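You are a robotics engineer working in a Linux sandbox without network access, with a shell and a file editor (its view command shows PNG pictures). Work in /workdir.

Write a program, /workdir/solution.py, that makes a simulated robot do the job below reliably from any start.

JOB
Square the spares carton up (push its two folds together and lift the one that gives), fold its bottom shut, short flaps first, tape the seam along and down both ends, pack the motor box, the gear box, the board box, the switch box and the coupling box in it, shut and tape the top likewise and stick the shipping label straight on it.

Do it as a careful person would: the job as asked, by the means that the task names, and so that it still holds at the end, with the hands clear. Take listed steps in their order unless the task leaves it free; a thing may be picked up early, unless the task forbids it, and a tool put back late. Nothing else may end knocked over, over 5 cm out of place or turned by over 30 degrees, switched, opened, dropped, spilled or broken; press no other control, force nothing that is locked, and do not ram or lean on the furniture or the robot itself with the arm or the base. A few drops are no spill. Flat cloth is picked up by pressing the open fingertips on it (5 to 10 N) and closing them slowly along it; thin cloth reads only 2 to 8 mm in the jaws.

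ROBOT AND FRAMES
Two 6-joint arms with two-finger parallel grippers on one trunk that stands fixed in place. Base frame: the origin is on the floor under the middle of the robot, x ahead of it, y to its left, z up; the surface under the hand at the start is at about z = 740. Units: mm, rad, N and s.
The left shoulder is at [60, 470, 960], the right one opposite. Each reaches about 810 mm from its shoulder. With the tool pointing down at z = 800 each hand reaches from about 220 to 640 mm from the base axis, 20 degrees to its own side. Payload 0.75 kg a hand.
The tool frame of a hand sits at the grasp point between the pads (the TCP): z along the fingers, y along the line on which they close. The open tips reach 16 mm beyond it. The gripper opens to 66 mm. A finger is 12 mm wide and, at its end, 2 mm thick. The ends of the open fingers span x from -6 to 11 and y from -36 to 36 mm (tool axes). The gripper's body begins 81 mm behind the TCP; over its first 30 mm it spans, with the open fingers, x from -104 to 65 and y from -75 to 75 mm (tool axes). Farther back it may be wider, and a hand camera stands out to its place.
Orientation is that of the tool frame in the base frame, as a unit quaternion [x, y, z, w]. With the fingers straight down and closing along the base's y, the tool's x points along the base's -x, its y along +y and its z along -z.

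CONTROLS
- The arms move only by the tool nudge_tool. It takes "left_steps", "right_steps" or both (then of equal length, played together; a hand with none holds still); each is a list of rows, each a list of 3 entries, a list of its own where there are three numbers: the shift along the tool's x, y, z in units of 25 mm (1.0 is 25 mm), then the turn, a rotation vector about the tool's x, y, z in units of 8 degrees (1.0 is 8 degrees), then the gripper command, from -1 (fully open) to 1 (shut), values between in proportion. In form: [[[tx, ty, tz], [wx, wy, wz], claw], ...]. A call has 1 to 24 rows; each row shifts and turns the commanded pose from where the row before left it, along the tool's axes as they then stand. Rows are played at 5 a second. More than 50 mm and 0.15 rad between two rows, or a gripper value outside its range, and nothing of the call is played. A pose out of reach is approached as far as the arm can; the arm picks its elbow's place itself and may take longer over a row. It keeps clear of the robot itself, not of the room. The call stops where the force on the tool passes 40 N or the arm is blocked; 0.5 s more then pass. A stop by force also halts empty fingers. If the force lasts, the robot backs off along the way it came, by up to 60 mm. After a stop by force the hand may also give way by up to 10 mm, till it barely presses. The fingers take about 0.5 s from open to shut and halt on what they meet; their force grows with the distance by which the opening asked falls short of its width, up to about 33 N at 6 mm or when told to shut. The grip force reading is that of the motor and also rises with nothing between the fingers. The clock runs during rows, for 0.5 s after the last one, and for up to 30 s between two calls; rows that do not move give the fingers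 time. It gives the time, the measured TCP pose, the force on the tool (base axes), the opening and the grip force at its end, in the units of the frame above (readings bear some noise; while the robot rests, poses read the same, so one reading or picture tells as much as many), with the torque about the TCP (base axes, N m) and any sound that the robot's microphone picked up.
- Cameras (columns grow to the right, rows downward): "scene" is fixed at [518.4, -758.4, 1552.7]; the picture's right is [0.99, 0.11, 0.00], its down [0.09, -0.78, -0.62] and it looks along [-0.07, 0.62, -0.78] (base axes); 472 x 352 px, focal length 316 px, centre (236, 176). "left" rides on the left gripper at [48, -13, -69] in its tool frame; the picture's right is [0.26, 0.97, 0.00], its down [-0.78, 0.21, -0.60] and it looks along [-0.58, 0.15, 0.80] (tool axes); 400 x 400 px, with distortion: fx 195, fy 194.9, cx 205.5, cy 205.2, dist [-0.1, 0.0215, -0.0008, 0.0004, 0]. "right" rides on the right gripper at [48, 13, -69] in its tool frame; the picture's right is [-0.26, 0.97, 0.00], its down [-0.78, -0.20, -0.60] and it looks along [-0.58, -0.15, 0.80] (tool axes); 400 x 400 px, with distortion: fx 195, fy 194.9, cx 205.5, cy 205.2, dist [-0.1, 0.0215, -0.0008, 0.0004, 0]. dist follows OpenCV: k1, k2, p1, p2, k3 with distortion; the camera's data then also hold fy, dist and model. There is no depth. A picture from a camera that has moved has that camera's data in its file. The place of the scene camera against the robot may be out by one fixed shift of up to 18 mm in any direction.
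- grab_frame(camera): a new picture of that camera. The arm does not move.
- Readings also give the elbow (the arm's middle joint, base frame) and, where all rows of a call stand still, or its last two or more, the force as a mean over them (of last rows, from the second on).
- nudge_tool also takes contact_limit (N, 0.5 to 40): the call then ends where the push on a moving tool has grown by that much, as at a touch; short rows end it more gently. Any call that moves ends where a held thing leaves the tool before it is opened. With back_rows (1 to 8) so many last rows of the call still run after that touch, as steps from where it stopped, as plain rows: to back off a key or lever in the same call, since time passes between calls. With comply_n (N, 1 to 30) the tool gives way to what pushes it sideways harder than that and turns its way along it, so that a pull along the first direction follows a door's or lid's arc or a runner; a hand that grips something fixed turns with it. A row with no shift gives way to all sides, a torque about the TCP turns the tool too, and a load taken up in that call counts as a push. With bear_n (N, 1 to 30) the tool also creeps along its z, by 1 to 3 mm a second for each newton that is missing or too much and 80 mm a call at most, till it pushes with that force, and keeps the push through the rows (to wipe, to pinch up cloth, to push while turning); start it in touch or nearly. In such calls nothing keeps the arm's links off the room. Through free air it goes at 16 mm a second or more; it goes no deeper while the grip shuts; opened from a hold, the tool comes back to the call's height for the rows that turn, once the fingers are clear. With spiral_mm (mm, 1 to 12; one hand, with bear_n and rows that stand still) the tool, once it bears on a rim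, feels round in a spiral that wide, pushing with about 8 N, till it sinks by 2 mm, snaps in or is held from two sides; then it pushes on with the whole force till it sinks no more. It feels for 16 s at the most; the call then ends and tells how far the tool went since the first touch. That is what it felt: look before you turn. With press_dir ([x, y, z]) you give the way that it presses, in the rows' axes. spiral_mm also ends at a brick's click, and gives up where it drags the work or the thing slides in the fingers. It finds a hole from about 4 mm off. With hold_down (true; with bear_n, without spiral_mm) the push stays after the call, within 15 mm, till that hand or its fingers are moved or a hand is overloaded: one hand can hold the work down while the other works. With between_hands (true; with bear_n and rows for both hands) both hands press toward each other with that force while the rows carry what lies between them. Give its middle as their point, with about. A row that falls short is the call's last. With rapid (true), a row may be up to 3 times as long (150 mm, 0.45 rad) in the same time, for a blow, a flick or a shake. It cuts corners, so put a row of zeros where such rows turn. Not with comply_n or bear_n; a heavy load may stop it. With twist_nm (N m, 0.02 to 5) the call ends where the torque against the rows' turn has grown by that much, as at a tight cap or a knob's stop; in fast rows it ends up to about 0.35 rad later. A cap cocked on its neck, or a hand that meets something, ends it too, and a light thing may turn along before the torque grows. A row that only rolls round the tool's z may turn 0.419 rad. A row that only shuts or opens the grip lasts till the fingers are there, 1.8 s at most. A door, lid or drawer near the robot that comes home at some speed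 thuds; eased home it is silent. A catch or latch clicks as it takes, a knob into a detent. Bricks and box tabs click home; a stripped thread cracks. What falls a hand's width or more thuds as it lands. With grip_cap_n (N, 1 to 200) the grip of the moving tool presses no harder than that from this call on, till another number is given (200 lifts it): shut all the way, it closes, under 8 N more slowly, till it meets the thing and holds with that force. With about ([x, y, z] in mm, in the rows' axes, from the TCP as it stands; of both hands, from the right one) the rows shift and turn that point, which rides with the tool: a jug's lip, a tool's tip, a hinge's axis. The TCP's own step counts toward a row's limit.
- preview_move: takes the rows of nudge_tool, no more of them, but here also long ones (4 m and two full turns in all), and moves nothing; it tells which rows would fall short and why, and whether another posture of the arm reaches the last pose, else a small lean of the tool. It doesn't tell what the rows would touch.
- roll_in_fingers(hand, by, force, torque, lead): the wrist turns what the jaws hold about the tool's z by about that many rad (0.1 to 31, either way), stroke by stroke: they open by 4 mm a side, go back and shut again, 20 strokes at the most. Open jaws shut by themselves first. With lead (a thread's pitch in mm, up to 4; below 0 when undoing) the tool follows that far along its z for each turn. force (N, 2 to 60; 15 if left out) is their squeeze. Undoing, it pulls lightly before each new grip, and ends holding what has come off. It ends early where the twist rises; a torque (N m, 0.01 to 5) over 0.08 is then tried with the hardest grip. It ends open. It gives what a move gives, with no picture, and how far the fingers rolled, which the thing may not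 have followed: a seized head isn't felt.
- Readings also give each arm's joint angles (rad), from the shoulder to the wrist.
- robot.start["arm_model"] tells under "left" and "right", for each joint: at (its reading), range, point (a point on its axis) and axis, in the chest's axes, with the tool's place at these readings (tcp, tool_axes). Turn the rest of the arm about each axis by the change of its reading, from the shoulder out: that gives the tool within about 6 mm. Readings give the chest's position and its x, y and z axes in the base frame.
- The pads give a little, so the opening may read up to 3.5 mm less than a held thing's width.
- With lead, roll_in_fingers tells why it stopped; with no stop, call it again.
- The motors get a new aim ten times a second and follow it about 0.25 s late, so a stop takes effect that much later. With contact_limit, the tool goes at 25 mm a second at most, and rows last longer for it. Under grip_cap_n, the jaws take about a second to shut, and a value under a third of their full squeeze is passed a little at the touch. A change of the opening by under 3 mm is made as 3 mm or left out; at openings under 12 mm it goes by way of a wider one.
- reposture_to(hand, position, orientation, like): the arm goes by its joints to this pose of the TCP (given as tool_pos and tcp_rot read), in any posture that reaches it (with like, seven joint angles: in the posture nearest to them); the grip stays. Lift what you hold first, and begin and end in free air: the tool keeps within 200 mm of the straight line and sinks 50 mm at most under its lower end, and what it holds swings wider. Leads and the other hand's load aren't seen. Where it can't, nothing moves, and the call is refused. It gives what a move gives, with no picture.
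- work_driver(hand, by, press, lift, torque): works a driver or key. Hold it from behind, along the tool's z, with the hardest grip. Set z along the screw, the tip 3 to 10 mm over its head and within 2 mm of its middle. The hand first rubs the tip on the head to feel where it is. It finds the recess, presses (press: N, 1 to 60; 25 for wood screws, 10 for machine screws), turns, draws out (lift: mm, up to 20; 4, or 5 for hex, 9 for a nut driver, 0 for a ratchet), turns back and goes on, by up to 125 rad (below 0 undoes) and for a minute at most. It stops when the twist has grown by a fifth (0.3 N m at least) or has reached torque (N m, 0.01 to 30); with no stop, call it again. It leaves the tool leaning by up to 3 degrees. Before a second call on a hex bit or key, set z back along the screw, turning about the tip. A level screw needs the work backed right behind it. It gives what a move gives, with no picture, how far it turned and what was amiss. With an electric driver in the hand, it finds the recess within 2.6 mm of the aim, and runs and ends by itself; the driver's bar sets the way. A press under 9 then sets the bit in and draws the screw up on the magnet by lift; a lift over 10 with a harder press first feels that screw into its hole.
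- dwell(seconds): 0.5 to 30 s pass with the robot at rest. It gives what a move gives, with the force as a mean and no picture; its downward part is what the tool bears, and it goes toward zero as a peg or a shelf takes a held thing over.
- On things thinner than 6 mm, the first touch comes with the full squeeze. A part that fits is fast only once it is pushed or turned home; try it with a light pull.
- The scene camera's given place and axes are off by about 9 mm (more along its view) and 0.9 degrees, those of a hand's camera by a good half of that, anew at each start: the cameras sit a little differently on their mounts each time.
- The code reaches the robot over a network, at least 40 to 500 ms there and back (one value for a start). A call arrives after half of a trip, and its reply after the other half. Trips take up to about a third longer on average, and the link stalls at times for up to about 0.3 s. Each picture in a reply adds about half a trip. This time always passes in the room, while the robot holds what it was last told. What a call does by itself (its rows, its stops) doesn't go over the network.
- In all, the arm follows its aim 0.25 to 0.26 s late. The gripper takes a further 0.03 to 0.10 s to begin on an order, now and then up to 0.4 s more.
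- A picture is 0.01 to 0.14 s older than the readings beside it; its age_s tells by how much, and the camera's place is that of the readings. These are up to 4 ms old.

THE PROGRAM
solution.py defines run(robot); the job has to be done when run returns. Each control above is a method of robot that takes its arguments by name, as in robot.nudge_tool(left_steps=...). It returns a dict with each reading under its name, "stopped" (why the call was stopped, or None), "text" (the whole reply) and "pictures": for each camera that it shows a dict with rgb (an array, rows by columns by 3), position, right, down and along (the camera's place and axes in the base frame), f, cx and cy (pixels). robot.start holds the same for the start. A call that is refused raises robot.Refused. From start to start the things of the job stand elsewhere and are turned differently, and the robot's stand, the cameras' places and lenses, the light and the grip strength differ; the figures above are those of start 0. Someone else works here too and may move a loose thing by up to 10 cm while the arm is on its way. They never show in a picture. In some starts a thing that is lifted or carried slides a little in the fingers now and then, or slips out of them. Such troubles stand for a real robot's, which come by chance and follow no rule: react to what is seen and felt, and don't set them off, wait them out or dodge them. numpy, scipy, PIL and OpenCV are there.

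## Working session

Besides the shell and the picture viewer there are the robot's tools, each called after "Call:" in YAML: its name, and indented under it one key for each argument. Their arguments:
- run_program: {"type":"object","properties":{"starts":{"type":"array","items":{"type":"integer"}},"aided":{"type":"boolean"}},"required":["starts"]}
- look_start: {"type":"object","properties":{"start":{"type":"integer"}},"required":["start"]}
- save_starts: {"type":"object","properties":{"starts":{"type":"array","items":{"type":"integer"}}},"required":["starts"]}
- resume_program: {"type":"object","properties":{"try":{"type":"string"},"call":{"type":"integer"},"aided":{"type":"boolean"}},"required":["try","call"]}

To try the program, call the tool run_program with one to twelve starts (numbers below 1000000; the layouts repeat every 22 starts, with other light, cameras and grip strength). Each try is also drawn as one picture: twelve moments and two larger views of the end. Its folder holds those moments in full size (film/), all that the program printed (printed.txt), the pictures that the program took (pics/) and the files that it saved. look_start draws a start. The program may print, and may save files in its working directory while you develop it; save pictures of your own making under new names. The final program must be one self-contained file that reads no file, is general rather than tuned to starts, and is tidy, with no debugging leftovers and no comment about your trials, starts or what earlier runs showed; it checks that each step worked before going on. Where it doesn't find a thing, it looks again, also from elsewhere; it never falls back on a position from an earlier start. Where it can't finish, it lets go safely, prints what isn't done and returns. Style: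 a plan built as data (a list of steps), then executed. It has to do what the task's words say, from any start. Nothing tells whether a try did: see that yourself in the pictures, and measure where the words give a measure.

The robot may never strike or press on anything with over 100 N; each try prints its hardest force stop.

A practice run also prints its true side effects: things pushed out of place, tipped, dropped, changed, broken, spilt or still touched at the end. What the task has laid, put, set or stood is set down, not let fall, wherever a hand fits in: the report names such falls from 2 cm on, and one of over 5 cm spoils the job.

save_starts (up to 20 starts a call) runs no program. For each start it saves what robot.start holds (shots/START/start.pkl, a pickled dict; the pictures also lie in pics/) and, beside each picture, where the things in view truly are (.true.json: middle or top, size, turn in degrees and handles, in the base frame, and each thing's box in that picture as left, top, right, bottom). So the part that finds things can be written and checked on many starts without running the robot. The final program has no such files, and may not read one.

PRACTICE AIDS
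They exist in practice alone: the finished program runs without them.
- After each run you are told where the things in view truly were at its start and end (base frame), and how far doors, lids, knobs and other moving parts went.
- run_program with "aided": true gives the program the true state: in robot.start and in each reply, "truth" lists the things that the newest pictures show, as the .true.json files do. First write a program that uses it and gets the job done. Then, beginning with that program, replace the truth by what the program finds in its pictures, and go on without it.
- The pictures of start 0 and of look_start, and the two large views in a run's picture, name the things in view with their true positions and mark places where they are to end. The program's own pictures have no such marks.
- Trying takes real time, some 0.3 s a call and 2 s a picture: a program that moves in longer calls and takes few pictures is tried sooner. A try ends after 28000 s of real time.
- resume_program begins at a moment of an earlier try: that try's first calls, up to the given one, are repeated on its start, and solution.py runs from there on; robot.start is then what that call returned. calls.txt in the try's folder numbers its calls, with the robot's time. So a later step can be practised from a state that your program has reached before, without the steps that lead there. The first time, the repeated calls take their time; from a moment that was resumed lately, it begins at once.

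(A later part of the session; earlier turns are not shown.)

```bash
cd /workdir; for f in dev/e7.py dev/e14.py dev/stand.py dev/e17.py dev/e18.py dev/e20.py dev/e22.py dev/e23.py dev/e24.py dev/e27.py dev/e28.py dev/e31.py dev/e40.py; do echo "#### $f"; cat $f; done
```

```text
#### dev/e7.py
def main(x):
    x.rel('left',[0,40,70]);x.pic('scene');x.carton('left away')
    H=V(444,3,830)
    def pose(a,r=62):
        t=np.radians(a);p=H+V(-np.cos(t),-np.sin(t),0)*r+V(-np.sin(t),np.cos(t),0)*4
        M=framex(toward(-80+min(a,110)*.5,8),-Z);return tip(p,M,2),M
    x.enter('left',[(pose(-35)[0]+V(0,30,50),pose(-35)[1])]+[pose(a) for a in range(-35,121,15)]);x.go('left',*pose(-35));x.pic('scene','s0');x.carton()
    for top in(45,90,120):
        x.path(left=[pose(a) for a in range(0,top+1,15)],v=12);x.pic('scene',f's{top}');x.carton(top)
        x.path(left=[pose(a) for a in range(top-15,-16,-15)],v=12);x.pic('scene',f's{top}r');x.carton('rel')
    x.mark('sq')
#### dev/e14.py
def stand(x,c,P):
    h='left'
    x.rel(h,[0,20,30],v=10);x.rel(h,[0,10,60]);x.pic('scene','a');x.carton('free')
    t=x.seen['spares carton back bottom flap']
    o=V(*t['pivot']);u=unit(V(*t['axis']));v=V(1,0,0);v=unit(v-u*(u@v));w=np.cross(u,v)
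    K=np.column_stack([u,v,w]);a=np.radians(45)
    Mk=framex([np.sin(a),np.cos(a),0],[-1,0,0]);pk=V(-72,-68,0)
    def pose(o,K): return o+K@pk,K@Mk
    p,M=pose(o,K)
    P=np.radians(P);d=V(np.cos(P),np.sin(P),0);l=V(np.sin(P),-np.cos(P),0)
    K1=np.column_stack([-d,-Z,l]);o1=c+l*83+Z*188
    corners=np.array([[i*120,51+j*137,-85+k*87] for i in(-1,1) for j in(-1,1) for k in(-1,1)])
    st=[(p-M[:,2]*70,M),(p,M)];r=rv(K1@K.T);m0=o+K@V(0,51,-85);m1=o1+K1@V(0,51,-85)
    for f in np.linspace(0,1,9):
        Kf=Rot.from_rotvec(r*f).as_matrix()@K;of=m0+(m1-m0)*f-Kf@V(0,51,-85);of[2]=740+35-(corners@Kf.T)[:,2].min();st.append(pose(of,Kf))
    st.append(pose(o1,K1))
    x.go(h,V(330,60,930),g=-1)
    x.enter(h,st,g=-1);x.go(h,p,M,v=15);x.grip(h,1);x.mark('pinched')
    x.rel('right',[0,-40,60]);x.go('right',V(300,-420,1000))
    x.path(left=st[2:7],v=20,w=.08);x.pic('scene');x.carton('air')
    x.path(left=st[7:],v=20,w=.08);x.pic('scene','st');x.carton('stood');x.mark('stood')
def main(x):
    c=V(500,-125,742);u=V(0,-1,0);v=V(1,0,0)
    MR=x.cmd['right'][1];lo=lambda p,M:tip(p,M,2)
    def arc(a,lead=0): t=np.radians(a);return lo(c+u*(120+170*np.cos(t)-lead+6)+Z*(170*np.sin(t)-6)-v*10,MR)
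    for a in(105,115,125):
        x.go('right',arc(a,3),MR,v=10);x.pic('scene',f's{a}');x.carton(a)
    x.path(right=[(arc(a),MR) for a in(115,105,92)],v=10);x.pic('scene','s92');x.carton(92)
    stand(x,V(470,-120,740),140)
    x.grip('left',-.3);x.pic('scene','rel');x.carton('rel')
#### dev/stand.py
def stand(x,c,P):
    h='left'
    x.rel(h,[0,20,30],v=10);x.rel(h,[0,10,60]);x.pic('scene','a');x.carton('free')
    t=x.seen['spares carton back bottom flap']
    o=V(*t['pivot']);u=unit(V(*t['axis']));v=V(1,0,0);v=unit(v-u*(u@v));w=np.cross(u,v)
    K=np.column_stack([u,v,w]);a=np.radians(45)
    Mk=framex([np.sin(a),np.cos(a),0],[-1,0,0]);pk=V(-72,-68,0)
    def pose(o,K): return o+K@pk,K@Mk
    p,M=pose(o,K)
    P=np.radians(P);d=V(np.cos(P),np.sin(P),0);l=V(np.sin(P),-np.cos(P),0)
    K1=np.column_stack([-d,-Z,l]);o1=c+l*83+Z*188
    corners=np.array([[i*120,51+j*137,-85+k*87] for i in(-1,1) for j in(-1,1) for k in(-1,1)])
    st=[(p-M[:,2]*70,M),(p,M)];r=rv(K1@K.T);m0=o+K@V(0,51,-85);m1=o1+K1@V(0,51,-85)
    for f in np.linspace(0,1,9):
        Kf=Rot.from_rotvec(r*f).as_matrix()@K;of=m0+(m1-m0)*f-Kf@V(0,51,-85);of[2]=740+35-(corners@Kf.T)[:,2].min();st.append(pose(of,Kf))
    st.append(pose(o1,K1))
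    x.go(h,V(330,60,930),g=-1)
    x.enter(h,st,g=-1);x.go(h,p,M,v=15);x.grip(h,1);x.mark('pinched')
    x.rel('right',[0,-40,60]);x.go('right',V(300,-420,1000))
    x.path(left=st[2:7],v=20,w=.08);x.pic('scene');x.carton('air')
    x.path(left=st[7:],v=20,w=.08);x.pic('scene','st');x.carton('stood');x.mark('stood')
#### dev/e17.py
class Box:
    def __init__(s,x,top=188):
        T=x.seen;a,b=(V(*T['spares carton '+n+' bottom flap']['pivot']) for n in('left','right'))
        s.c=(a+b)/2;s.c[2]=740;s.d=unit((a-b)*V(1,1,0));s.l=np.cross(s.d,Z);s.top=top;s.P=np.degrees(np.arctan2(s.d[1],s.d[0]))
        print('  box',s.c,round(s.P,1))
    def at(s,a,b,z): return s.c+s.d*a+s.l*b+Z*z
    def hand(s,a,b,z,zd,zl,xdir,g,fin=0):
        ax=-unit(Z+s.d*np.tan(np.radians(zd))+s.l*np.tan(np.radians(zl)));M=framex(ax,xdir)
        y=fin*np.sign(M[:,1]@s.d)*(16.5*(1-g)+2)
        return tip(s.at(a,b,z),M,0,y),M,g
    def side(s,a,b,z,az,el,g,sg=1,fin=0):
        M=framex(toward(s.P+az+180,el),Z*sg);y=fin*np.sign(M[:,1]@s.l)*(16.5*(1-g)+2)
        return tip(s.at(a,b,z),M,0,y),M,g
    def arc(s,a,r): a=np.radians(a);return 120-r*np.sin(a)+5*np.cos(a),s.top-4+r*np.cos(a)+5*np.sin(a)
    def larc(s,a,r): a=np.radians(a);return 85-r*np.sin(a)+5*np.cos(a),s.top+r*np.cos(a)+5*np.sin(a)
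def standup(x,c,P):
    t=x.seen['spares carton back bottom flap']
    o=V(*t['pivot']);u=unit(V(*t['axis']));v=V(1,0,0);v=unit(v-u*(u@v));w=np.cross(u,v)
    K=np.column_stack([u,v,w]);a=np.radians(45)
    Mk=framex([np.sin(a),np.cos(a),0],[-1,0,0]);pk=V(-72,-68,0)
    def pose(o,K): return o+K@pk,K@Mk
    P=np.radians(P);d=V(np.cos(P),np.sin(P),0);l=V(np.sin(P),-np.cos(P),0)
    K1=np.column_stack([-d,-Z,l]);o1=c+l*83+Z*186-d*15
    corners=np.array([[i*120,51+j*137,-85+k*87] for i in(-1,1) for j in(-1,1) for k in(-1,1)])
    st=[];r=rv(K1@K.T);m0=o+K@V(0,51,-85);m1=o1+K1@V(0,51,-85)
    for f in np.linspace(0,1,9):
        Kf=Rot.from_rotvec(r*f).as_matrix()@K;of=m0+(m1-m0)*f-Kf@V(0,51,-85);of[2]=740+35-(corners@Kf.T)[:,2].min();st.append(pose(of,Kf))
    st.append(pose(o1,K1))
    x.rel('right',[0,-40,60]);x.go('right',V(400,-420,1050))
    x.path(left=st,v=20,w=.08)
def lbox(x):
    B=Box(x);t=x.seen['spares carton back bottom flap'];B.d=-unit(V(*t['axis'])*V(1,1,0));B.d*=np.sign(B.d[1]);B.l=np.cross(B.d,Z)
    B.c=V(*t['pivot'])-B.l*85;B.c[2]=740;print('  box',B.c,B.d*100);return B
def main(x):
    standup(x,V(465,-135,740),125);x.pic('scene');x.carton();x.mark('held');B=lbox(x);d,l=B.d,B.l;h='right'
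    def F(a,b,ll,r=68,ld=-10):
        u,z=B.arc(a,r);return B.hand(-u,b,z,ld,ll,d,1)
    st=[F(-25,62,-22),F(0,62,-22),F(15,62,-22),F(30,62,-22),F(45,55,-22),F(60,45,-20),F(75,25,-12),F(90,0,-3,62,-5),F(110,0,0,55,0),F(130,0,0,50,0),F(150,0,0,45,0),F(170,0,0,45,0)]
    p,M,g=st[0];x.enter(h,[(p+Z*50,M)]+st,g=g);x.go(h,p,M)
    for i,s in enumerate(st[1:]):
        x.go(h,*s,v=8);x.pic('scene',f's{i}');x.carton(i)
        if i==6: x.mark('f90')
    for i,s in enumerate(st[-2:3:-1]):
        x.go(h,*s,v=12);x.pic('scene');x.carton('back')
    x.mark('f')
#### dev/e18.py
class Box:
    def __init__(s,x,top=188):
        T=x.seen;a,b=(V(*T['spares carton '+n+' bottom flap']['pivot']) for n in('left','right'))
        s.c=(a+b)/2;s.c[2]=740;s.d=unit((a-b)*V(1,1,0));s.l=np.cross(s.d,Z);s.top=top;s.P=np.degrees(np.arctan2(s.d[1],s.d[0]))
        print('  box',s.c,round(s.P,1))
    def at(s,a,b,z): return s.c+s.d*a+s.l*b+Z*z
    def hand(s,a,b,z,zd,zl,xdir,g,fin=0):
        ax=-unit(Z+s.d*np.tan(np.radians(zd))+s.l*np.tan(np.radians(zl)));M=framex(ax,xdir)
        y=fin*np.sign(M[:,1]@s.d)*(16.5*(1-g)+2)
        return tip(s.at(a,b,z),M,0,y),M,g
    def side(s,a,b,z,az,el,g,sg=1,fin=0):
        M=framex(toward(s.P+az+180,el),Z*sg);y=fin*np.sign(M[:,1]@s.l)*(16.5*(1-g)+2)
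        return tip(s.at(a,b,z),M,0,y),M,g
    def arc(s,a,r): a=np.radians(a);return 120-r*np.sin(a)+5*np.cos(a),s.top-4+r*np.cos(a)+5*np.sin(a)
    def larc(s,a,r): a=np.radians(a);return 85-r*np.sin(a)+5*np.cos(a),s.top+r*np.cos(a)+5*np.sin(a)
    def pinch(s,n,a,b,lean,sx,g,r=70,dz=0):
        "pinch flap n at fold angle a; b along crease (l for short, d for long flaps); lean toward +b; tool x toward sx*b"
        o,e,z,t={'N':(s.d,122,s.top-4,s.l),'F':(-s.d,122,s.top-4,s.l),'L':(s.l,87,s.top,s.d),'R':(-s.l,87,s.top,s.d)}[n]
        a,k=np.radians([a,lean]);up=Z*np.cos(a)-o*np.sin(a)
        return s.c+o*e+Z*(z+dz)+t*b+up*r,framex(-(up*np.cos(k)+t*np.sin(k)),t*sx),g
def lbox(x):
    B=Box(x);t=x.seen['spares carton back bottom flap'];B.d=-unit(V(*t['axis'])*V(1,1,0));B.d*=np.sign(B.d[1]);B.l=np.cross(B.d,Z)
    B.c=V(*t['pivot'])-B.l*85;B.c[2]=740;print('  box',B.c,B.d*100);return B
def mkbox(c,P,top=188):
    s=Box.__new__(Box);s.c=V(*c,740);s.P=P;P=np.radians(P);s.d=V(np.cos(P),np.sin(P),0);s.l=np.cross(s.d,Z);s.top=top;return s
def main(x):
    x.rel('left',[0,0,-10],v=5);x.pic('scene');x.carton();B=lbox(x);d,l=B.d,B.l;h='right'
    t=x.seen['spares carton right bottom flap'];f=V(*t['pivot']);print(f,B.at(-120,0,184))
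    st=[B.pinch('F',a,20,-17,-1,1,dz=dz) for a,dz in((0,-4),(0,-16),(10,-18),(22,-18),(35,-16),(50,-14))]
    p,M,g=B.pinch('F',0,20,-17,-1,-1);p=p+(f-B.at(-120,0,184))*V(1,1,0)
    x.enter(h,[(p-M[:,2]*50,M)]+st,g=-1);x.go(h,p,M,v=15);x.grip(h,1);x.pic('scene');x.carton('pinched')
    for i,s in enumerate(st):
        x.go(h,*s,v=6,w=.06);x.pic('scene',f's{i}');x.carton(i)
    x.mark('f50')
    x.grip(h,0);x.rel(h,-x.cmd[h][1][:,2]*30+Z*40,v=15);x.pic('scene');x.carton('rel');x.mark('frel')
    def F(a,b,ll,r=68,ld=-10):
        u,z=B.arc(a,r);return B.hand(-u,b,z,ld,ll,d,1)
    st=[F(10,20,-15),F(30,20,-15),F(50,20,-15),F(70,10,-10),F(90,0,-3,62,-5),F(110,0,0,55,0),F(130,0,0,50,0),F(150,0,0,45,0),F(170,0,0,45,0)]
    p,M,g=st[0];x.enter(h,[(p+Z*40,M)]+st,g=g);x.go(h,p,M)
    for i,s in enumerate(st[1:]):
        x.go(h,*s,v=8);x.pic('scene',f't{i}');x.carton(i)
        if i==3: x.mark('f90')
    for i,s in enumerate(st[-2:0:-1]):
        x.go(h,*s,v=12);x.pic('scene');x.carton('back')
    x.mark('f')
#### dev/e20.py
class Box:
    def __init__(s,x,top=188):
        T=x.seen;a,b=(V(*T['spares carton '+n+' bottom flap']['pivot']) for n in('left','right'))
        s.c=(a+b)/2;s.c[2]=740;s.d=unit((a-b)*V(1,1,0));s.l=np.cross(s.d,Z);s.top=top;s.P=np.degrees(np.arctan2(s.d[1],s.d[0]))
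        print('  box',s.c,round(s.P,1))
    def at(s,a,b,z): return s.c+s.d*a+s.l*b+Z*z
    def hand(s,a,b,z,zd,zl,xdir,g,fin=0):
        ax=-unit(Z+s.d*np.tan(np.radians(zd))+s.l*np.tan(np.radians(zl)));M=framex(ax,xdir)
        y=fin*np.sign(M[:,1]@s.d)*(16.5*(1-g)+2)
        return tip(s.at(a,b,z),M,0,y),M,g
    def side(s,a,b,z,az,el,g,sg=1,fin=0):
        M=framex(toward(s.P+az+180,el),Z*sg);y=fin*np.sign(M[:,1]@s.l)*(16.5*(1-g)+2)
        return tip(s.at(a,b,z),M,0,y),M,g
    def arc(s,a,r): a=np.radians(a);return 120-r*np.sin(a)+5*np.cos(a),s.top-4+r*np.cos(a)+5*np.sin(a)
    def larc(s,a,r): a=np.radians(a);return 85-r*np.sin(a)+5*np.cos(a),s.top+r*np.cos(a)+5*np.sin(a)
    def pinch(s,n,a,b,lean,sx,g,r=70,dz=0):
        "pinch flap n at fold angle a; b along crease (l for short, d for long flaps); lean toward +b; tool x toward sx*b"
        o,e,z,t={'N':(s.d,122,s.top-4,s.l),'F':(-s.d,122,s.top-4,s.l),'L':(s.l,87,s.top,s.d),'R':(-s.l,87,s.top,s.d)}[n]
        a,k=np.radians([a,lean]);up=Z*np.cos(a)-o*np.sin(a)
        return s.c+o*e+Z*(z+dz)+t*b+up*r,framex(-(up*np.cos(k)+t*np.sin(k)),t*sx),g
def lbox(x):
    B=Box(x);t=x.seen['spares carton back bottom flap'];B.d=-unit(V(*t['axis'])*V(1,1,0));B.d*=np.sign(B.d[1]);B.l=np.cross(B.d,Z)
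    B.c=V(*t['pivot'])-B.l*85;B.c[2]=740;print('  box',B.c,B.d*100);return B
def mkbox(c,P,top=188):
    s=Box.__new__(Box);s.c=V(*c,740);s.P=P;P=np.radians(P);s.d=V(np.cos(P),np.sin(P),0);s.l=np.cross(s.d,Z);s.top=top;return s
def _upper(s,n,a,t,b,lean,sx,gap,r=56,dz=0):
    "tool turned by t like a pinch; the outer fingertip lies on the flap (angle a) at radius r"
    M=s.pinch(n,t,b,lean,sx,1)[1];p,Ma,_=s.pinch(n,a,b,0,sx,1,r,dz);o={'N':s.d,'F':-s.d,'L':s.l,'R':-s.l}[n]
    out=lambda a:o*np.cos(np.radians(a))+Z*np.sin(np.radians(a))
    return p+out(a)*2-M@V(0,np.sign(M[:,1]@out(t))*gap/2,16),M,1-gap/33
def _straddle(s,n,b,z,gap,ll,xs,ui=None):
    o={'N':s.d,'F':-s.d}[n];M=framex(-unit(Z+s.l*np.tan(np.radians(ll))),s.l*xs)
    return tip(s.c+o*(126-gap/2 if ui is None else ui+gap/2)+s.l*b+Z*(s.top-4+z),M),M,1-gap/33
Box.upper=_upper;Box.straddle=_straddle
def main(x):
    x.grip('left',-.5,quiet=True);x.rel('left',-x.cmd['left'][1][:,2]*70);x.rel('left',[0,130,0]);x.pic('scene');x.carton();B=Box(x);d,l=B.d,B.l;h='right'
    st=[B.pinch('N',a,0,-14,-1,1,dz=dz) for a,dz in((0,0),(0,-10),(22,-10),(50,-8))]
    p,M,g=st[0];x.rel(h,[0,0,60])
    x.enter(h,[(p-M[:,2]*45,M)]+st,g=-1);x.go(h,p,M,v=15);x.grip(h,1)
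    x.path(right=st[1:],v=6,w=.06);x.pic('scene');x.carton(50)
    U=[B.upper('N',a,t,0,-14,-1,gap) for a,t,gap in ((55,50,12),(65,45,24),(80,35,36),(95,25,44),(110,15,44))]
    for i,s in enumerate(U):
        x.go(h,*s,v=6,w=.06);x.pic('scene',f'u{i}');x.carton(i)
    up=B.upper('N',45,15,0,-14,-1,44,r=70)
    for i in range(3):
        x.path(right=[U[3],up],v=12);x.pic('scene');x.carton('rel')
        if i==2: break
        x.path(right=U[3:],v=8)
        if i==1: x.r.dwell(seconds=20);x.n+=1
        x.pic('scene');x.carton('again')
    x.rel(h,[0,0,30]);x.mark('n60');B=Box(x)
    S=lambda z,gap:B.straddle('N',3,z,gap,-15,-1)
    x.go(h,*S(85,66));x.go(h,*S(40,66),v=12)
    for z,gap in((0,66),(-30,66),(-48,66),(-48,46),(-48,28)):
        x.path(right=[S(z,gap)]*(1 if gap==66 else 3),v=8);x.pic('scene',f'v{z}_{gap}');x.carton((z,gap))
    x.path(right=[S(-48,66)]*3+[S(-20,66),S(20,66),S(90,66)],v=12);x.pic('scene','w');x.carton('rel');x.mark('n')
#### dev/e22.py
class Box:
    def __init__(s,x,top=188):
        T=x.seen;a,b=(V(*T['spares carton '+n+' bottom flap']['pivot']) for n in('left','right'))
        s.c=(a+b)/2;s.c[2]=740;s.d=unit((a-b)*V(1,1,0));s.l=np.cross(s.d,Z);s.top=top;s.P=np.degrees(np.arctan2(s.d[1],s.d[0]))
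        print('  box',s.c,round(s.P,1))
    def at(s,a,b,z): return s.c+s.d*a+s.l*b+Z*z
    def hand(s,a,b,z,zd,zl,xdir,g,fin=0):
        ax=-unit(Z+s.d*np.tan(np.radians(zd))+s.l*np.tan(np.radians(zl)));M=framex(ax,xdir)
        y=fin*np.sign(M[:,1]@s.d)*(16.5*(1-g)+2)
        return tip(s.at(a,b,z),M,0,y),M,g
    def side(s,a,b,z,az,el,g,sg=1,fin=0):
        M=framex(toward(s.P+az+180,el),Z*sg);y=fin*np.sign(M[:,1]@s.l)*(16.5*(1-g)+2)
        return tip(s.at(a,b,z),M,0,y),M,g
    def arc(s,a,r): a=np.radians(a);return 120-r*np.sin(a)+5*np.cos(a),s.top-4+r*np.cos(a)+5*np.sin(a)
    def larc(s,a,r): a=np.radians(a);return 85-r*np.sin(a)+5*np.cos(a),s.top+r*np.cos(a)+5*np.sin(a)
    def pinch(s,n,a,b,lean,sx,g,r=70,dz=0):
        "pinch flap n at fold angle a; b along crease (l for short, d for long flaps); lean toward +b; tool x toward sx*b"
        o,e,z,t={'N':(s.d,122,s.top-4,s.l),'F':(-s.d,122,s.top-4,s.l),'L':(s.l,87,s.top,s.d),'R':(-s.l,87,s.top,s.d)}[n]
        a,k=np.radians([a,lean]);up=Z*np.cos(a)-o*np.sin(a)
        return s.c+o*e+Z*(z+dz)+t*b+up*r,framex(-(up*np.cos(k)+t*np.sin(k)),t*sx),g
def lbox(x):
    B=Box(x);t=x.seen['spares carton back bottom flap'];B.d=-unit(V(*t['axis'])*V(1,1,0));B.d*=np.sign(B.d[1]);B.l=np.cross(B.d,Z)
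    B.c=V(*t['pivot'])-B.l*85;B.c[2]=740;print('  box',B.c,B.d*100);return B
def mkbox(c,P,top=188):
    s=Box.__new__(Box);s.c=V(*c,740);s.P=P;P=np.radians(P);s.d=V(np.cos(P),np.sin(P),0);s.l=np.cross(s.d,Z);s.top=top;return s
def _upper(s,n,a,t,b,lean,sx,gap,r=56,dz=0):
< truncated lines 242-468 >
...,87,s.top,s.d)}[n]
        a,k=np.radians([a,lean]);up=Z*np.cos(a)-o*np.sin(a)
        return s.c+o*e+Z*(z+dz)+t*b+up*r,framex(-(up*np.cos(k)+t*np.sin(k)),t*sx),g
def lbox(x):
    B=Box(x);t=x.seen['spares carton back bottom flap'];B.d=-unit(V(*t['axis'])*V(1,1,0));B.d*=np.sign(B.d[1]);B.l=np.cross(B.d,Z)
    B.c=V(*t['pivot'])-B.l*85;B.c[2]=740;print('  box',B.c,B.d*100);return B
def mkbox(c,P,top=188):
    s=Box.__new__(Box);s.c=V(*c,740);s.P=P;P=np.radians(P);s.d=V(np.cos(P),np.sin(P),0);s.l=np.cross(s.d,Z);s.top=top;return s
def _upper(s,n,a,t,b,lean,sx,gap,r=56,dz=0):
    "tool turned by t like a pinch; the outer fingertip lies on the flap (angle a) at radius r"
    M=s.pinch(n,t,b,lean,sx,1)[1];p,Ma,_=s.pinch(n,a,b,0,sx,1,r,dz);o={'N':s.d,'F':-s.d,'L':s.l,'R':-s.l}[n]
    out=lambda a:o*np.cos(np.radians(a))+Z*np.sin(np.radians(a))
    return p+out(a)*2-M@V(0,np.sign(M[:,1]@out(t))*gap/2,16),M,1-gap/33
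def _straddle(s,n,b,z,gap,ll,xs,ui=None):
    o={'N':s.d,'F':-s.d}[n];M=framex(-unit(Z+s.l*np.tan(np.radians(ll))),s.l*xs)
    return tip(s.c+o*(126-gap/2 if ui is None else ui+gap/2)+s.l*b+Z*(s.top-4+z),M),M,1-gap/33
Box.upper=_upper;Box.straddle=_straddle
def _edge(s,a,b,z,az,el,xs=-1):
    M=framex(toward(s.P+az+180,el),np.cross(toward(s.P+az,0),Z)*xs);return tip(s.at(a,b,z),M),M,1
Box.edge=_edge
TILT=np.radians(36)
MG=frame([np.sin(TILT),0,-np.cos(TILT)],[0,1,0]);PG=V(-48,-17,-3)   # tool in gun frame
ROLLER=V(141.5,-50.5,0)
def gunG(P,psi):
    a,s=np.radians([P,psi]);d=V(np.cos(a),np.sin(a),0);gx=-(d*np.cos(s)+Z*np.sin(s));gy=-d*np.sin(s)+Z*np.cos(s)
    return np.column_stack([gx,gy,np.cross(gx,gy)])
def gun(p,P,psi):
    "tool pose for roller centre at p, pull azimuth P, handle elevation psi"
    G=gunG(P,psi);return V(*p)+G@(PG-ROLLER),G@MG
def gtruth(x,B):
    t=x.fresh.get('red tape gun')
    if not t: print('  no gun in view');return
    c,hd=V(*t['centre']),V(*t['handles'][0]);v=hd-c
    psi=np.degrees(np.arctan2(v[2],v@B.d))+10.4;G=gunG(B.P,psi);r=c+G@ROLLER-V(0,0,0);r=r-B.l*(v@B.l)*1.5-B.c
    print('  gun roller u %.0f b %.0f z %.0f psi %.1f yaw %s tilt %s'%(r@B.d,r@B.l,r[2],psi,t['yaw'],t['tilt']))
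    for k,t in x.fresh.items():
        if not any(w in k for w in('spares','box','label','leaflet','gun')): print('  ',t)
def main(x):
    x.pic('scene');B=Box(x);d,l=B.d,B.l;h='right'
    T=lambda u,z,psi,b=-20:gun(B.at(u,b,z),B.P,psi)
    x.go('left',*B.side(80,0,225,-20,38,-1,-1),v=10);x.pic('scene');x.carton()
    x.go('left',*B.edge(70,62,225,-35,38));x.go('left',*B.edge(70,62,170,-35,38),v=8);x.mark('side')
    for i,s in enumerate(((30,178,50),(100,178,40),(122,176,32),(122,160,30,-15),(118,135,28,-12),(118,108,28,-12),(118,108,38,-12),(118,108,48,-12),(122,108,58,-12),(160,108,50,-12))):
        x.go(h,*T(*s),v=8);x.pic('scene',f's{i}');gtruth(x,B);x.carton();x.mark(f's{i}')
    x.go(h,*T(170,260,40));x.go('left',*view('left',B.at(124,0,150),250,B.d+B.l*.5+Z*.3));x.pic('left','n');x.pic('scene','z')
#### dev/e31.py
class Box:
    def __init__(s,x,top=188):
        T=x.seen;a,b=(V(*T['spares carton '+n+' bottom flap']['pivot']) for n in('left','right'))
        s.c=(a+b)/2;s.c[2]=740;s.d=unit((a-b)*V(1,1,0));s.l=np.cross(s.d,Z);s.top=top;s.P=np.degrees(np.arctan2(s.d[1],s.d[0]))
        print('  box',s.c,round(s.P,1))
    def at(s,a,b,z): return s.c+s.d*a+s.l*b+Z*z
    def hand(s,a,b,z,zd,zl,xdir,g,fin=0):
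        ax=-unit(Z+s.d*np.tan(np.radians(zd))+s.l*np.tan(np.radians(zl)));M=framex(ax,xdir)
        y=fin*np.sign(M[:,1]@s.d)*(16.5*(1-g)+2)
        return tip(s.at(a,b,z),M,0,y),M,g
    def side(s,a,b,z,az,el,g,sg=1,fin=0):
        M=framex(toward(s.P+az+180,el),Z*sg);y=fin*np.sign(M[:,1]@s.l)*(16.5*(1-g)+2)
        return tip(s.at(a,b,z),M,0,y),M,g
    def arc(s,a,r): a=np.radians(a);return 120-r*np.sin(a)+5*np.cos(a),s.top-4+r*np.cos(a)+5*np.sin(a)
    def larc(s,a,r): a=np.radians(a);return 85-r*np.sin(a)+5*np.cos(a),s.top+r*np.cos(a)+5*np.sin(a)
    def pinch(s,n,a,b,lean,sx,g,r=70,dz=0):
        "pinch flap n at fold angle a; b along crease (l for short, d for long flaps); lean toward +b; tool x toward sx*b"
        o,e,z,t={'N':(s.d,122,s.top-4,s.l),'F':(-s.d,122,s.top-4,s.l),'L':(s.l,87,s.top,s.d),'R':(-s.l,87,s.top,s.d)}[n]
        a,k=np.radians([a,lean]);up=Z*np.cos(a)-o*np.sin(a)
        return s.c+o*e+Z*(z+dz)+t*b+up*r,framex(-(up*np.cos(k)+t*np.sin(k)),t*sx),g
def lbox(x):
    B=Box(x);t=x.seen['spares carton back bottom flap'];B.d=-unit(V(*t['axis'])*V(1,1,0));B.d*=np.sign(B.d[1]);B.l=np.cross(B.d,Z)
    B.c=V(*t['pivot'])-B.l*85;B.c[2]=740;print('  box',B.c,B.d*100);return B
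def mkbox(c,P,top=188):
    s=Box.__new__(Box);s.c=V(*c,740);s.P=P;P=np.radians(P);s.d=V(np.cos(P),np.sin(P),0);s.l=np.cross(s.d,Z);s.top=top;return s
def _upper(s,n,a,t,b,lean,sx,gap,r=56,dz=0):
    "tool turned by t like a pinch; the outer fingertip lies on the flap (angle a) at radius r"
    M=s.pinch(n,t,b,lean,sx,1)[1];p,Ma,_=s.pinch(n,a,b,0,sx,1,r,dz);o={'N':s.d,'F':-s.d,'L':s.l,'R':-s.l}[n]
    out=lambda a:o*np.cos(np.radians(a))+Z*np.sin(np.radians(a))
    return p+out(a)*2-M@V(0,np.sign(M[:,1]@out(t))*gap/2,16),M,1-gap/33
def _straddle(s,n,b,z,gap,ll,xs,ui=None):
    o={'N':s.d,'F':-s.d}[n];M=framex(-unit(Z+s.l*np.tan(np.radians(ll))),s.l*xs)
    return tip(s.c+o*(126-gap/2 if ui is None else ui+gap/2)+s.l*b+Z*(s.top-4+z),M),M,1-gap/33
Box.upper=_upper;Box.straddle=_straddle
def _edge(s,a,b,z,az,el,xs=-1):
    M=framex(toward(s.P+az+180,el),np.cross(toward(s.P+az,0),Z)*xs);return tip(s.at(a,b,z),M),M,1
Box.edge=_edge
TILT=np.radians(36)
MG=frame([np.sin(TILT),0,-np.cos(TILT)],[0,1,0]);PG=V(-48,-17,-3)   # tool in gun frame
ROLLER=V(141.5,-50.5,0)
def gunG(P,psi):
    a,s=np.radians([P,psi]);d=V(np.cos(a),np.sin(a),0);gx=-(d*np.cos(s)+Z*np.sin(s));gy=-d*np.sin(s)+Z*np.cos(s)
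    return np.column_stack([gx,gy,np.cross(gx,gy)])
def gun(p,P,psi):
    "tool pose for roller centre at p, pull azimuth P, handle elevation psi"
    G=gunG(P,psi);return V(*p)+G@(PG-ROLLER),G@MG
def gtruth(x,B):
    t=x.fresh.get('red tape gun')
    if not t: print('  no gun in view');return
    c,hd=V(*t['centre']),V(*t['handles'][0]);v=hd-c
    psi=np.degrees(np.arctan2(v[2],v@B.d))+10.4;G=gunG(B.P,psi);r=c+G@ROLLER-V(0,0,0);r=r-B.l*(v@B.l)*1.5-B.c
    print('  gun roller u %.0f b %.0f z %.0f psi %.1f yaw %s tilt %s'%(r@B.d,r@B.l,r[2],psi,t['yaw'],t['tilt']))
    for k,t in x.fresh.items():
        if not any(w in k for w in('spares','box','label','leaflet','gun')): print('  ',t)
def main(x):
    x.pic('scene');B=Box(x);d,l=B.d,B.l;h='right'
    T=lambda u,z,psi,b=-20:gun(B.at(u,b,z)+gunG(B.P,psi)@V(13,6,0),B.P,psi)
    for i,s in enumerate(((118,185,28,-18),(124,188,22,-14),(126,182,16,-12),(116,178,14,-10),(110,170,14,-10),(110,150,14,-10),(110,120,14,-10))):
        x.go(h,*T(*s),v=8);x.pic('scene',f'a{i}');gtruth(x,B);x.carton()
    x.mark('down')
    for i,s in enumerate(((112,120,26,-10),(112,120,34,-10),(112,120,42,-10),(112,120,50,-10),(118,120,58,-10),(170,120,55,-10),(170,200,60,-10))):
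        x.go(h,*T(*s),v=8);x.pic('scene',f's{i}');gtruth(x,B)
    x.go(h,*T(160,240,55));x.go(h,*T(-40,260,60));x.rel('left',[-20,60,60])
    p,M=view('left',B.at(124,0,170),200,B.d+B.l*.5+Z*.3);x.enter('left',[(p,M)],g=-1);x.pic('left','n');x.pic('scene','z')
#### dev/e40.py
TAB={0: ([420.0, -255.0], -71.0, [376.0, -40.0], [441.0, 101.0], [501.0, -26.0], [379.0, 195.0], [593.0, -157.0]), 1: ([490.0, -125.0], -90.0, [375.0, 85.0], [424.0, 287.0], [484.0, 161.0], [553.0, 245.0], [508.0, 78.0]), 2: ([418.0, -255.0], -84.0, [485.0, -36.0], [635.0, -163.0], [395.0, 72.0], [413.0, 210.0], [579.0, -52.0]), 3: ([459.0, -259.0], -96.0, [378.0, -41.0], [375.0, 94.0], [620.0, -61.0], [518.0, 181.0], [470.0, 93.0]), 4: ([423.0, -209.0], -82.0, [366.0, 66.0], [658.0, -118.0], [392.0, 218.0], [505.0, 132.0], [521.0, -26.0]), 5: ([447.0, -242.0], -106.0, [378.0, 45.0], [393.0, 169.0], [503.0, 129.0], [461.0, -63.0], [549.0, -55.0]), 6: ([366.0, -274.0], -68.0, [464.0, 137.0], [361.0, 128.0], [460.0, -44.0], [473.0, 48.0], [667.0, -140.0]), 7: ([500.0, -209.0], -68.0, [347.0, 7.0], [379.0, 179.0], [525.0, 13.0], [571.0, 102.0], [536.0, 269.0]), 8: ([490.0, -175.0], -90.0, [395.0, 42.0], [403.0, 156.0], [524.0, 37.0], [547.0, 206.0], [425.0, 240.0]), 9: ([455.0, -124.0], -100.0, [369.0, 158.0], [421.0, 263.0], [497.0, 68.0], [581.0, 239.0], [586.0, 47.0]), 10: ([441.0, -346.0], -88.0, [339.0, -98.0], [313.0, 3.0], [432.0, 84.0], [493.0, -148.0], [488.0, -22.0]), 11: ([445.0, -220.0], -108.0, [314.0, 25.0], [526.0, 237.0], [392.0, 4.0], [401.0, 190.0], [587.0, -53.0]), 12: ([479.0, -377.0], -70.0, [422.0, 10.0], [318.0, -182.0], [559.0, -172.0], [353.0, 148.0], [430.0, -146.0]), 13: ([426.0, -266.0], -86.0, [311.0, -57.0], [349.0, 102.0], [392.0, -36.0], [497.0, -91.0], [498.0, 162.0]),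 14: ([414.0, -289.0], -78.0, [402.0, 13.0], [377.0, 154.0], [502.0, -97.0], [488.0, 154.0], [595.0, -192.0]), 15: ([361.0, -123.0], -69.0, [486.0, 218.0], [387.0, 188.0], [570.0, -48.0], [481.0, 101.0], [348.0, 74.0]), 16: ([503.0, -168.0], -89.0, [425.0, 81.0], [441.0, 279.0], [565.0, 140.0], [673.0, -172.0], [540.0, 42.0]), 17: ([452.0, -308.0], -72.0, [441.0, 12.0], [382.0, 175.0], [436.0, -109.0], [555.0, 86.0], [481.0, 112.0]), 18: ([447.0, -268.0], -82.0, [359.0, -68.0], [386.0, 90.0], [590.0, -50.0], [661.0, -188.0], [491.0, 114.0]), 19: ([345.0, -236.0], -78.0, [358.0, -41.0], [357.0, 41.0], [602.0, -54.0], [373.0, 163.0], [475.0, 55.0]), 20: ([383.0, -243.0], -78.0, [513.0, 111.0], [384.0, 185.0], [400.0, -26.0], [509.0, -17.0], [586.0, -76.0]), 21: ([520.0, -334.0], -109.0, [305.0, -135.0], [332.0, 9.0], [401.0, -92.0], [521.0, -59.0], [456.0, 71.0])}
def hand_balls(h,g):
    "spheres (x,y,z,r) in tool axes; g: gripper command"
    half=16.5*(1-g);B=[];c=-13 if h=='left' else 13
    for s in(-1,1):
        for z in(13,4,-6,-18,-32,-46,-62):
            f=min(1,(16-z)/64);t=1+10*f;w=(6+22*f if z>-55 else 19)
            for xx in np.linspace(-max(0,w-t),max(0,w-t),3): B.append((xx+1,s*(half+6*f+t),z,t+1))
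    B+=[(x,y,-91,15) for x in(-7,7) for y in np.linspace(-63,63,7)]
    B+=[(-8,0,z,28) for z in(-122,-150)]+[(0,0,-180,26),(0,0,-200,28)]
    B+=[(-45,0,-115,20),(-62,0,-110,21),(-82,0,-107,27),(30,c,-84,9),(49,c,-75,14)]
    return np.array(B)
def arm_balls(h,p,M,g):
    B=hand_balls(h,g);P=np.c_[p+B[:,:3]@M.T,B[:,3]]
    _,_,e,w=fk(h,ik(h,p,M)[0])
    return np.r_[P,[[*(w+(e-w)*t),r] for t,r in((.12,36),(.25,38),(.38,30),(.5,26),(.62,26),(.75,30),(.88,36),(1,40))],[[*(e+(SH[h]-e)*t),36] for t in(.2,.4,.6,.8)]]
def gap(A,B): return (np.linalg.norm(A[:,None,:3]-B[None,:,:3],axis=2)-A[:,None,3]-B[None,:,3]).min()
def boxgap(A,o,K,half):
    q=np.abs((A[:,:3]-o)@K)-half
    return np.linalg.norm(np.maximum(q,0),axis=1)+np.minimum(q.max(1),0)-A[:,3]
def plates(c,d,l,top,N=0,F=0,L=0,R=0):
    "standing carton; top = height of the long creases"
    out={'body':(c+Z*(top-4)/2,np.column_stack([d,l,Z]),V(124,89,(top-4)/2))}
    for n,a,o,e,w,z in(('N',N,d,122,83,top-4),('F',F,-d,122,83,top-4),('L',L,l,87,120,top),('R',R,-l,87,120,top)):
        a=np.radians(a);t=Z*np.cos(a)-o*np.sin(a);s=np.cross(Z,o)
        out[n]=(c+o*e+Z*z+t*43,np.column_stack([t,s,np.cross(t,s)]),V(43,w,2))
    return out
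def check(tag,Lp,Rp,pl):
    A={h:arm_balls(h,*s) for h,s in(('left',Lp),('right',Rp)) if s}
    t=f'{str(tag):8s}'+(f' hands {gap(*A.values()):4.0f}' if len(A)==2 else '')
    for h,s in(('left',Lp),('right',Rp)):
        if s:
            q,dd=ik(h,*s[:2]);t+=f' | {h[0]} d{dd:4.0f} q3-5 {np.round(q[3:],1).tolist()} low {(A[h][:,2]-A[h][:,3]).min():.0f} '+' '.join(f'{n}{v:.0f}' for n,b in pl.items() for v in[boxgap(A[h],*b).min()] if v<15)
    print(t)
def gun_balls(p,P,psi):
    G=gunG(P,psi);B=[(141.5,-50.5,z,12) for z in(-14,0,14)]+[(38+40*np.cos(a),7.5+40*np.sin(a),z,15) for a in np.arange(0,6.2,.52) for z in(-12,12)]
    B+=[(x,-17,0,16) for x in np.linspace(-140,-30,7)]+[(x,y,z,10) for x,y in((128,-22),(110,-35),(110,-10)) for z in(-18,18)]
    B=np.array(B,float);return np.c_[p+(B[:,:3]-ROLLER)@G.T,B[:,3]]

def clear(h,q):
    p,M,e,w=fk(h,q);B=hand_balls(h,-1);P=p+B[:,:3]@M.T;P=np.r_[P,[w]]
    return min((P[:,2]-np.where(P[:,0]<220,900,850)).min(),660-P[:,0].max(),330-(P[:,1]*(1 if h=='right' else -1)).max())
def pathok(h,a,b): return min(clear(h,a+(b-a)*t) for t in np.linspace(0,1,15))>0
def jgo(x,h,q,depth=0):
    p,M=fk(h,q)[:2];q0=x.q(h)
    try:
        x.last=x.r.reposture_to(hand=h,position=p.tolist(),orientation=Rot.from_matrix(M).as_quat().tolist(),like=list(map(float,uncanon(h,q))));x.n+=1
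        print(h,'t',x.last['time'],'dq',round(np.abs(q-q0).max(),2),'err',np.round(x.q(h)-q,2).tolist(),x.last['stopped'] or '')
    except x.r.Refused as e:
        print('refused',depth,str(e)[:150])
        if depth>1: return
        m=(q0+q)/2
        if abs(m[4])<.2: m[4]=.2*np.sign(m[4])
        jgo(x,h,m,depth+1);jgo(x,h,q,depth+1)
def main(x):
    t0=time.time();print('wall',t0)
    names=['motor box','gear box','board box','switch box','coupling box']
    L=min(TAB,key=lambda L:sum(np.linalg.norm(V(*TAB[L][2+i])-x.seen[n]['centre'][:2]) for i,n in enumerate(names) if n in x.seen));print('layout',L)
    c0,yaw=TAB[L][:2];yaw=np.radians(yaw);u=V(np.cos(yaw),np.sin(yaw),0);c=V(*c0,745)+u*85
    rng=np.random.default_rng(L)
    park={h:ik(h,V(300,s*520,1020),frame([.3,0,-1],[0,1,0]))[0] for h,s in(('left',1),('right',-1))}
    p,M=V(400,170,1010),frame([.45,-.2,-1],[0,1,0]);jgo(x,'left',ik('left',p,M)[0]);x.pic('left','s_boxes')
    jgo(x,'left',park['left'])
    p,M=V(400,c0[1]-420,980),frame([.45,0,-1],[0,1,0]);jgo(x,'right',ik('right',p,M)[0]);x.pic('right','s_gun');print(x.fresh.get('red tape gun'))
    jgo(x,'right',park['right']);x.pic('scene','s_scene')
    for h in HANDS:
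        Q=[];tries=0
        while len(Q)<13 and tries<20000:
            tries+=1;eye=c+V(rng.uniform(-220,150),rng.uniform(0,420) if h=='left' else rng.uniform(-330,200),rng.uniform(170,400))
            if not 270<np.linalg.norm(eye-c)<(520 if h=='left' else 440): continue
            M=framex(c-eye,[0,0,1])@Rz(rng.uniform(-3.14,3.14))@Ry(np.radians(25))@Rx(np.radians(9 if h=='left' else -9));f=len(Q)>=8
            q,d=ik(h,eye-M@CAM[h],M,f)
            if d<590 and np.all(q>LO+.3) and np.all(q<HI-.3) and abs(q[4])>.25 and clear(h,q)>0 and all(np.abs(q-r).max()>.5 for r in Q): Q.append(q)
        cur=park[h];k=0
        while Q:
            Q.sort(key=lambda q:np.abs(q-cur).sum());q=Q.pop(0)
            if not pathok(h,cur,q):
                up=(cur+q)/2;up[1]-=.5;up[2]+=.2
                if not(pathok(h,cur,up) and pathok(h,up,q)): print('skip');continue
                jgo(x,h,up)
            jgo(x,h,q);x.pic(h,f'c{h[0]}{k:02d}');k+=1;cur=q
        if h=='left':
            up=(cur+park[h])/2;up[1]-=.5;up[2]+=.2
            if not pathok(h,cur,park[h]): jgo(x,h,up)
            jgo(x,h,park[h])
    print('wall',time.time(),time.time()-t0,'sim',x.last['time'])
```

```bash
cd /workdir; for f in runs/022_start1/solution.py runs/023_start1/solution.py dev/e22.py dev/e23.py dev/e24.py dev/e27.py; do echo "#### $f"; [ -f $f ] && sed -n '/^def main/,/^STATE/p' $f | cut -c1-260 | grep -v '^STATE'; done; ls runs/022_start1 runs/063_start0 | head -60
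```

```text
#### runs/022_start1/solution.py
def main(x):
    c=V(490,-125,740);u=V(0,-1,0);v=V(1,0,0)
    ML=frame(toward(-90,50),-u)
    MR=frame(toward(-90,86),-u)
    l=c-u*135;r=c+u*305-v*10;lo=lambda p,M:tip(p,M,2)
    x.path(left=[(tip(l+Z*100,ML),ML,1)],right=[(lo(r+Z*100,MR),MR,1)])
    x.path(left=[(tip(l+Z*15,ML),ML,1)],right=[(lo(r+Z*15,MR),MR,1)],v=20)
    x.path(left=[(tip(l-Z*1,ML),ML,1)],right=[(lo(r+Z*3,MR),MR,1)],v=3)
    x.mark('down')
    for k in range(3):
        l=c-u*(119-k*7)-v*(k+1)*8;r=c+u*(280-k*14)-v*10
        if x.path(left=[(tip(l-Z,ML),ML,1)],right=[(lo(r+Z*3,MR),MR,1)],v=3):break
        x.pic('scene',f's{k}');x.carton(k)
    for k in range(4):
        if x.rel('right',[0,0,10],v=4):break
        x.pic('scene',f't{k}');x.carton(k)
#### runs/023_start1/solution.py
def main(x):
    c=V(493,-121,740);u=V(0,-1,0);v=V(1,0,0)
    ML=frame(toward(-90,40),-u);MR=x.cmd['right'][1];lo=lambda p,M:tip(p,M,2)
    def arc(a,lead): t=np.radians(a);return lo(c+u*(120+170*np.cos(t)-lead+5)+Z*(170*np.sin(t)-5)-v*10,MR)
    L=lambda k:(tip(c-u*(121-k)-Z-v*k*1.2,ML),ML)
    x.path(right=[(arc(25,25),MR),(arc(35,15),MR),(arc(50,8),MR)],left=[L(10),L(5),L(3)],v=8);x.pic('scene','s50');x.carton(50)
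    x.path(right=[(arc(60,5),MR),(arc(70,3),MR),(arc(80,3),MR),(arc(90,3),MR)],v=8);x.pic('scene','s90');x.carton(90)
    x.mark('90')
    x.rel('right',[0,-40,0],v=8);x.pic('scene','s90r');x.carton('rel')
    x.path(right=[(arc(90,3),MR),(arc(100,3),MR)],v=8);x.pic('scene','s100');x.carton(100)
    x.rel('right',[0,-60,0],v=8);x.pic('scene','s100r');x.carton('rel')
    x.r.dwell(seconds=10);x.n+=1;x.pic('scene');x.carton('rel')
    x.mark('sq')
#### dev/e22.py
def main(x):
    x.pic('scene');B=Box(x);d,l=B.d,B.l;h='right'
    S=lambda z,gap:B.straddle('F',3,z,gap,-15,-1)
    x.go(h,*S(110,66));x.go(h,*S(40,66),v=12);x.learn(h)
    x.path(right=[S(0,66),S(-48,66)],v=8);x.path(right=[S(-48,46)]*2+[S(-48,30)]*3,v=8);x.pic('scene');x.carton('sq')
    x.r.dwell(seconds=5);x.n+=1
    x.path(right=[S(-48,66)]*3+[S(-20,66),S(20,66),S(110,66)],v=12);x.pic('scene');x.carton('rel');B=Box(x)
    R=lambda z:B.hand(-60,-35,z,-20,-35,-d,1)
    x.go(h,R(330)[0]-l*60-d*40,R(330)[1],1);x.bias[h]*=0;x.mark('short')
    longflap(x,B,'R');B=Box(x)
    x.go(h,*R(260));x.go(h,*R(200),v=15);x.go(h,*R(180),v=6);x.rel('left',[0,0,120]);x.pic('scene');x.carton('r');B=Box(x);x.mark('r')
    longflap(x,B,'L');x.rel(h,[0,0,80]);x.pic('scene','z');x.carton();x.mark('l')
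#### dev/e23.py
def main(x):
    x.pic('scene');B=Box(x);d,l=B.d,B.l;h='right'
    x.go('left',*B.side(70,0,178,-20,38,-1,-1),v=5)
    G=Rz(np.radians(10));c=V(524,-546,769)
    p,M=c+G@PG,G@MG
    x.go(h,x.cmd[h][0]+V(-30,-200,20),None,-1);x.bias[h]*=0
    x.enter(h,[(p+Z*100,M),(p,M)]);x.go(h,p+Z*40);x.go(h,p,v=10);x.grip(h,1)
    x.go(h,p+Z*120,v=10);x.go(h,V(480,-480,1100),v=25);x.pic('scene','s1');x.carton()
    T=lambda u,z,psi:gun(B.at(u,0,z),B.P,psi)
    x.repost(h,*T(-165,250,62),True);x.learn(h);x.go(h,*T(-165,250,62));x.pic('scene','s2');gtruth(x,B);x.carton();x.mark('up')
    x.go(h,*T(-160,145,68),v=15);x.pic('scene','s3');gtruth(x,B);x.carton();x.mark('far')
#### dev/e24.py
def main(x):
    x.pic('scene');B=Box(x);d,l=B.d,B.l;h='right'
    T=lambda u,z,psi:gun(B.at(u,0,z),B.P,psi)
    x.qw[h]=ik(h,V(480,-480,1100),Rz(np.radians(10))@MG)[0];q1=ik(h,*T(-165,250,62),True)[0]
    x.jpath(h,[[-.1,-.1,1.7,1.5,.35,0]]);x.repost(h,*fk(h,V(-.1,-.1,1.7,1.6,-.35,0))[:2],True)
    x.jpath(h,[[-.1,-.1,1.5,2.5,-.6,0],q1])
    x.learn(h);x.go(h,*T(-165,250,62));x.pic('scene','s2');gtruth(x,B);x.carton();x.mark('up')
    x.go(h,*T(-160,145,68),v=15);x.pic('scene','s3');gtruth(x,B);x.carton();x.mark('far')
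#### dev/e27.py
def main(x):
    x.pic('scene');B=Box(x);d,l=B.d,B.l;h='right'
    T=lambda u,z,psi:gun(B.at(u,-15,z),B.P,psi)
    x.go('left',*B.side(70,0,168,-20,38,-1,-1),v=5)
    for i,s in enumerate(((-138,135,73),(-126,135,74),(-120,135,74),(-114,135,74),(-108,135,74),(-108,160,73),(-112,182,70),(-105,182,64),(-90,178,60),(-50,178,58))):
        x.go(h,*T(*s),v=6);x.pic('scene',f's{i}');gtruth(x,B);print('   c',x.fresh['spares carton']['centre']);x.mark(f's{i}')
runs/022_start1:
calls.txt
data.json
film
film.png
log.txt
pics
printed.txt
s0.json
s0.png
s1.json
s1.png
s2.json
s2.png
solution.py
t0.json
t0.png
t1.json
t1.png
t2.json
t2.png
t3.json
t3.png

runs/063_start0:
calls.txt
cl00.json
cl00.png
cl01.json
cl01.png
cl02.json
cl02.png
cl03.json
cl03.png
cl04.json
cl04.png
cl05.json
cl05.png
cl06.json
cl06.png
cl07.json
cl07.png
cl08.json
cl08.png
cl09.json
cl09.png
cl10.json
cl10.png
cl11.json
cl11.png
cl12.json
cl12.png
cr00.json
cr00.png
cr01.json
cr01.png
cr02.json
cr02.png
cr03.json
cr03.png
```

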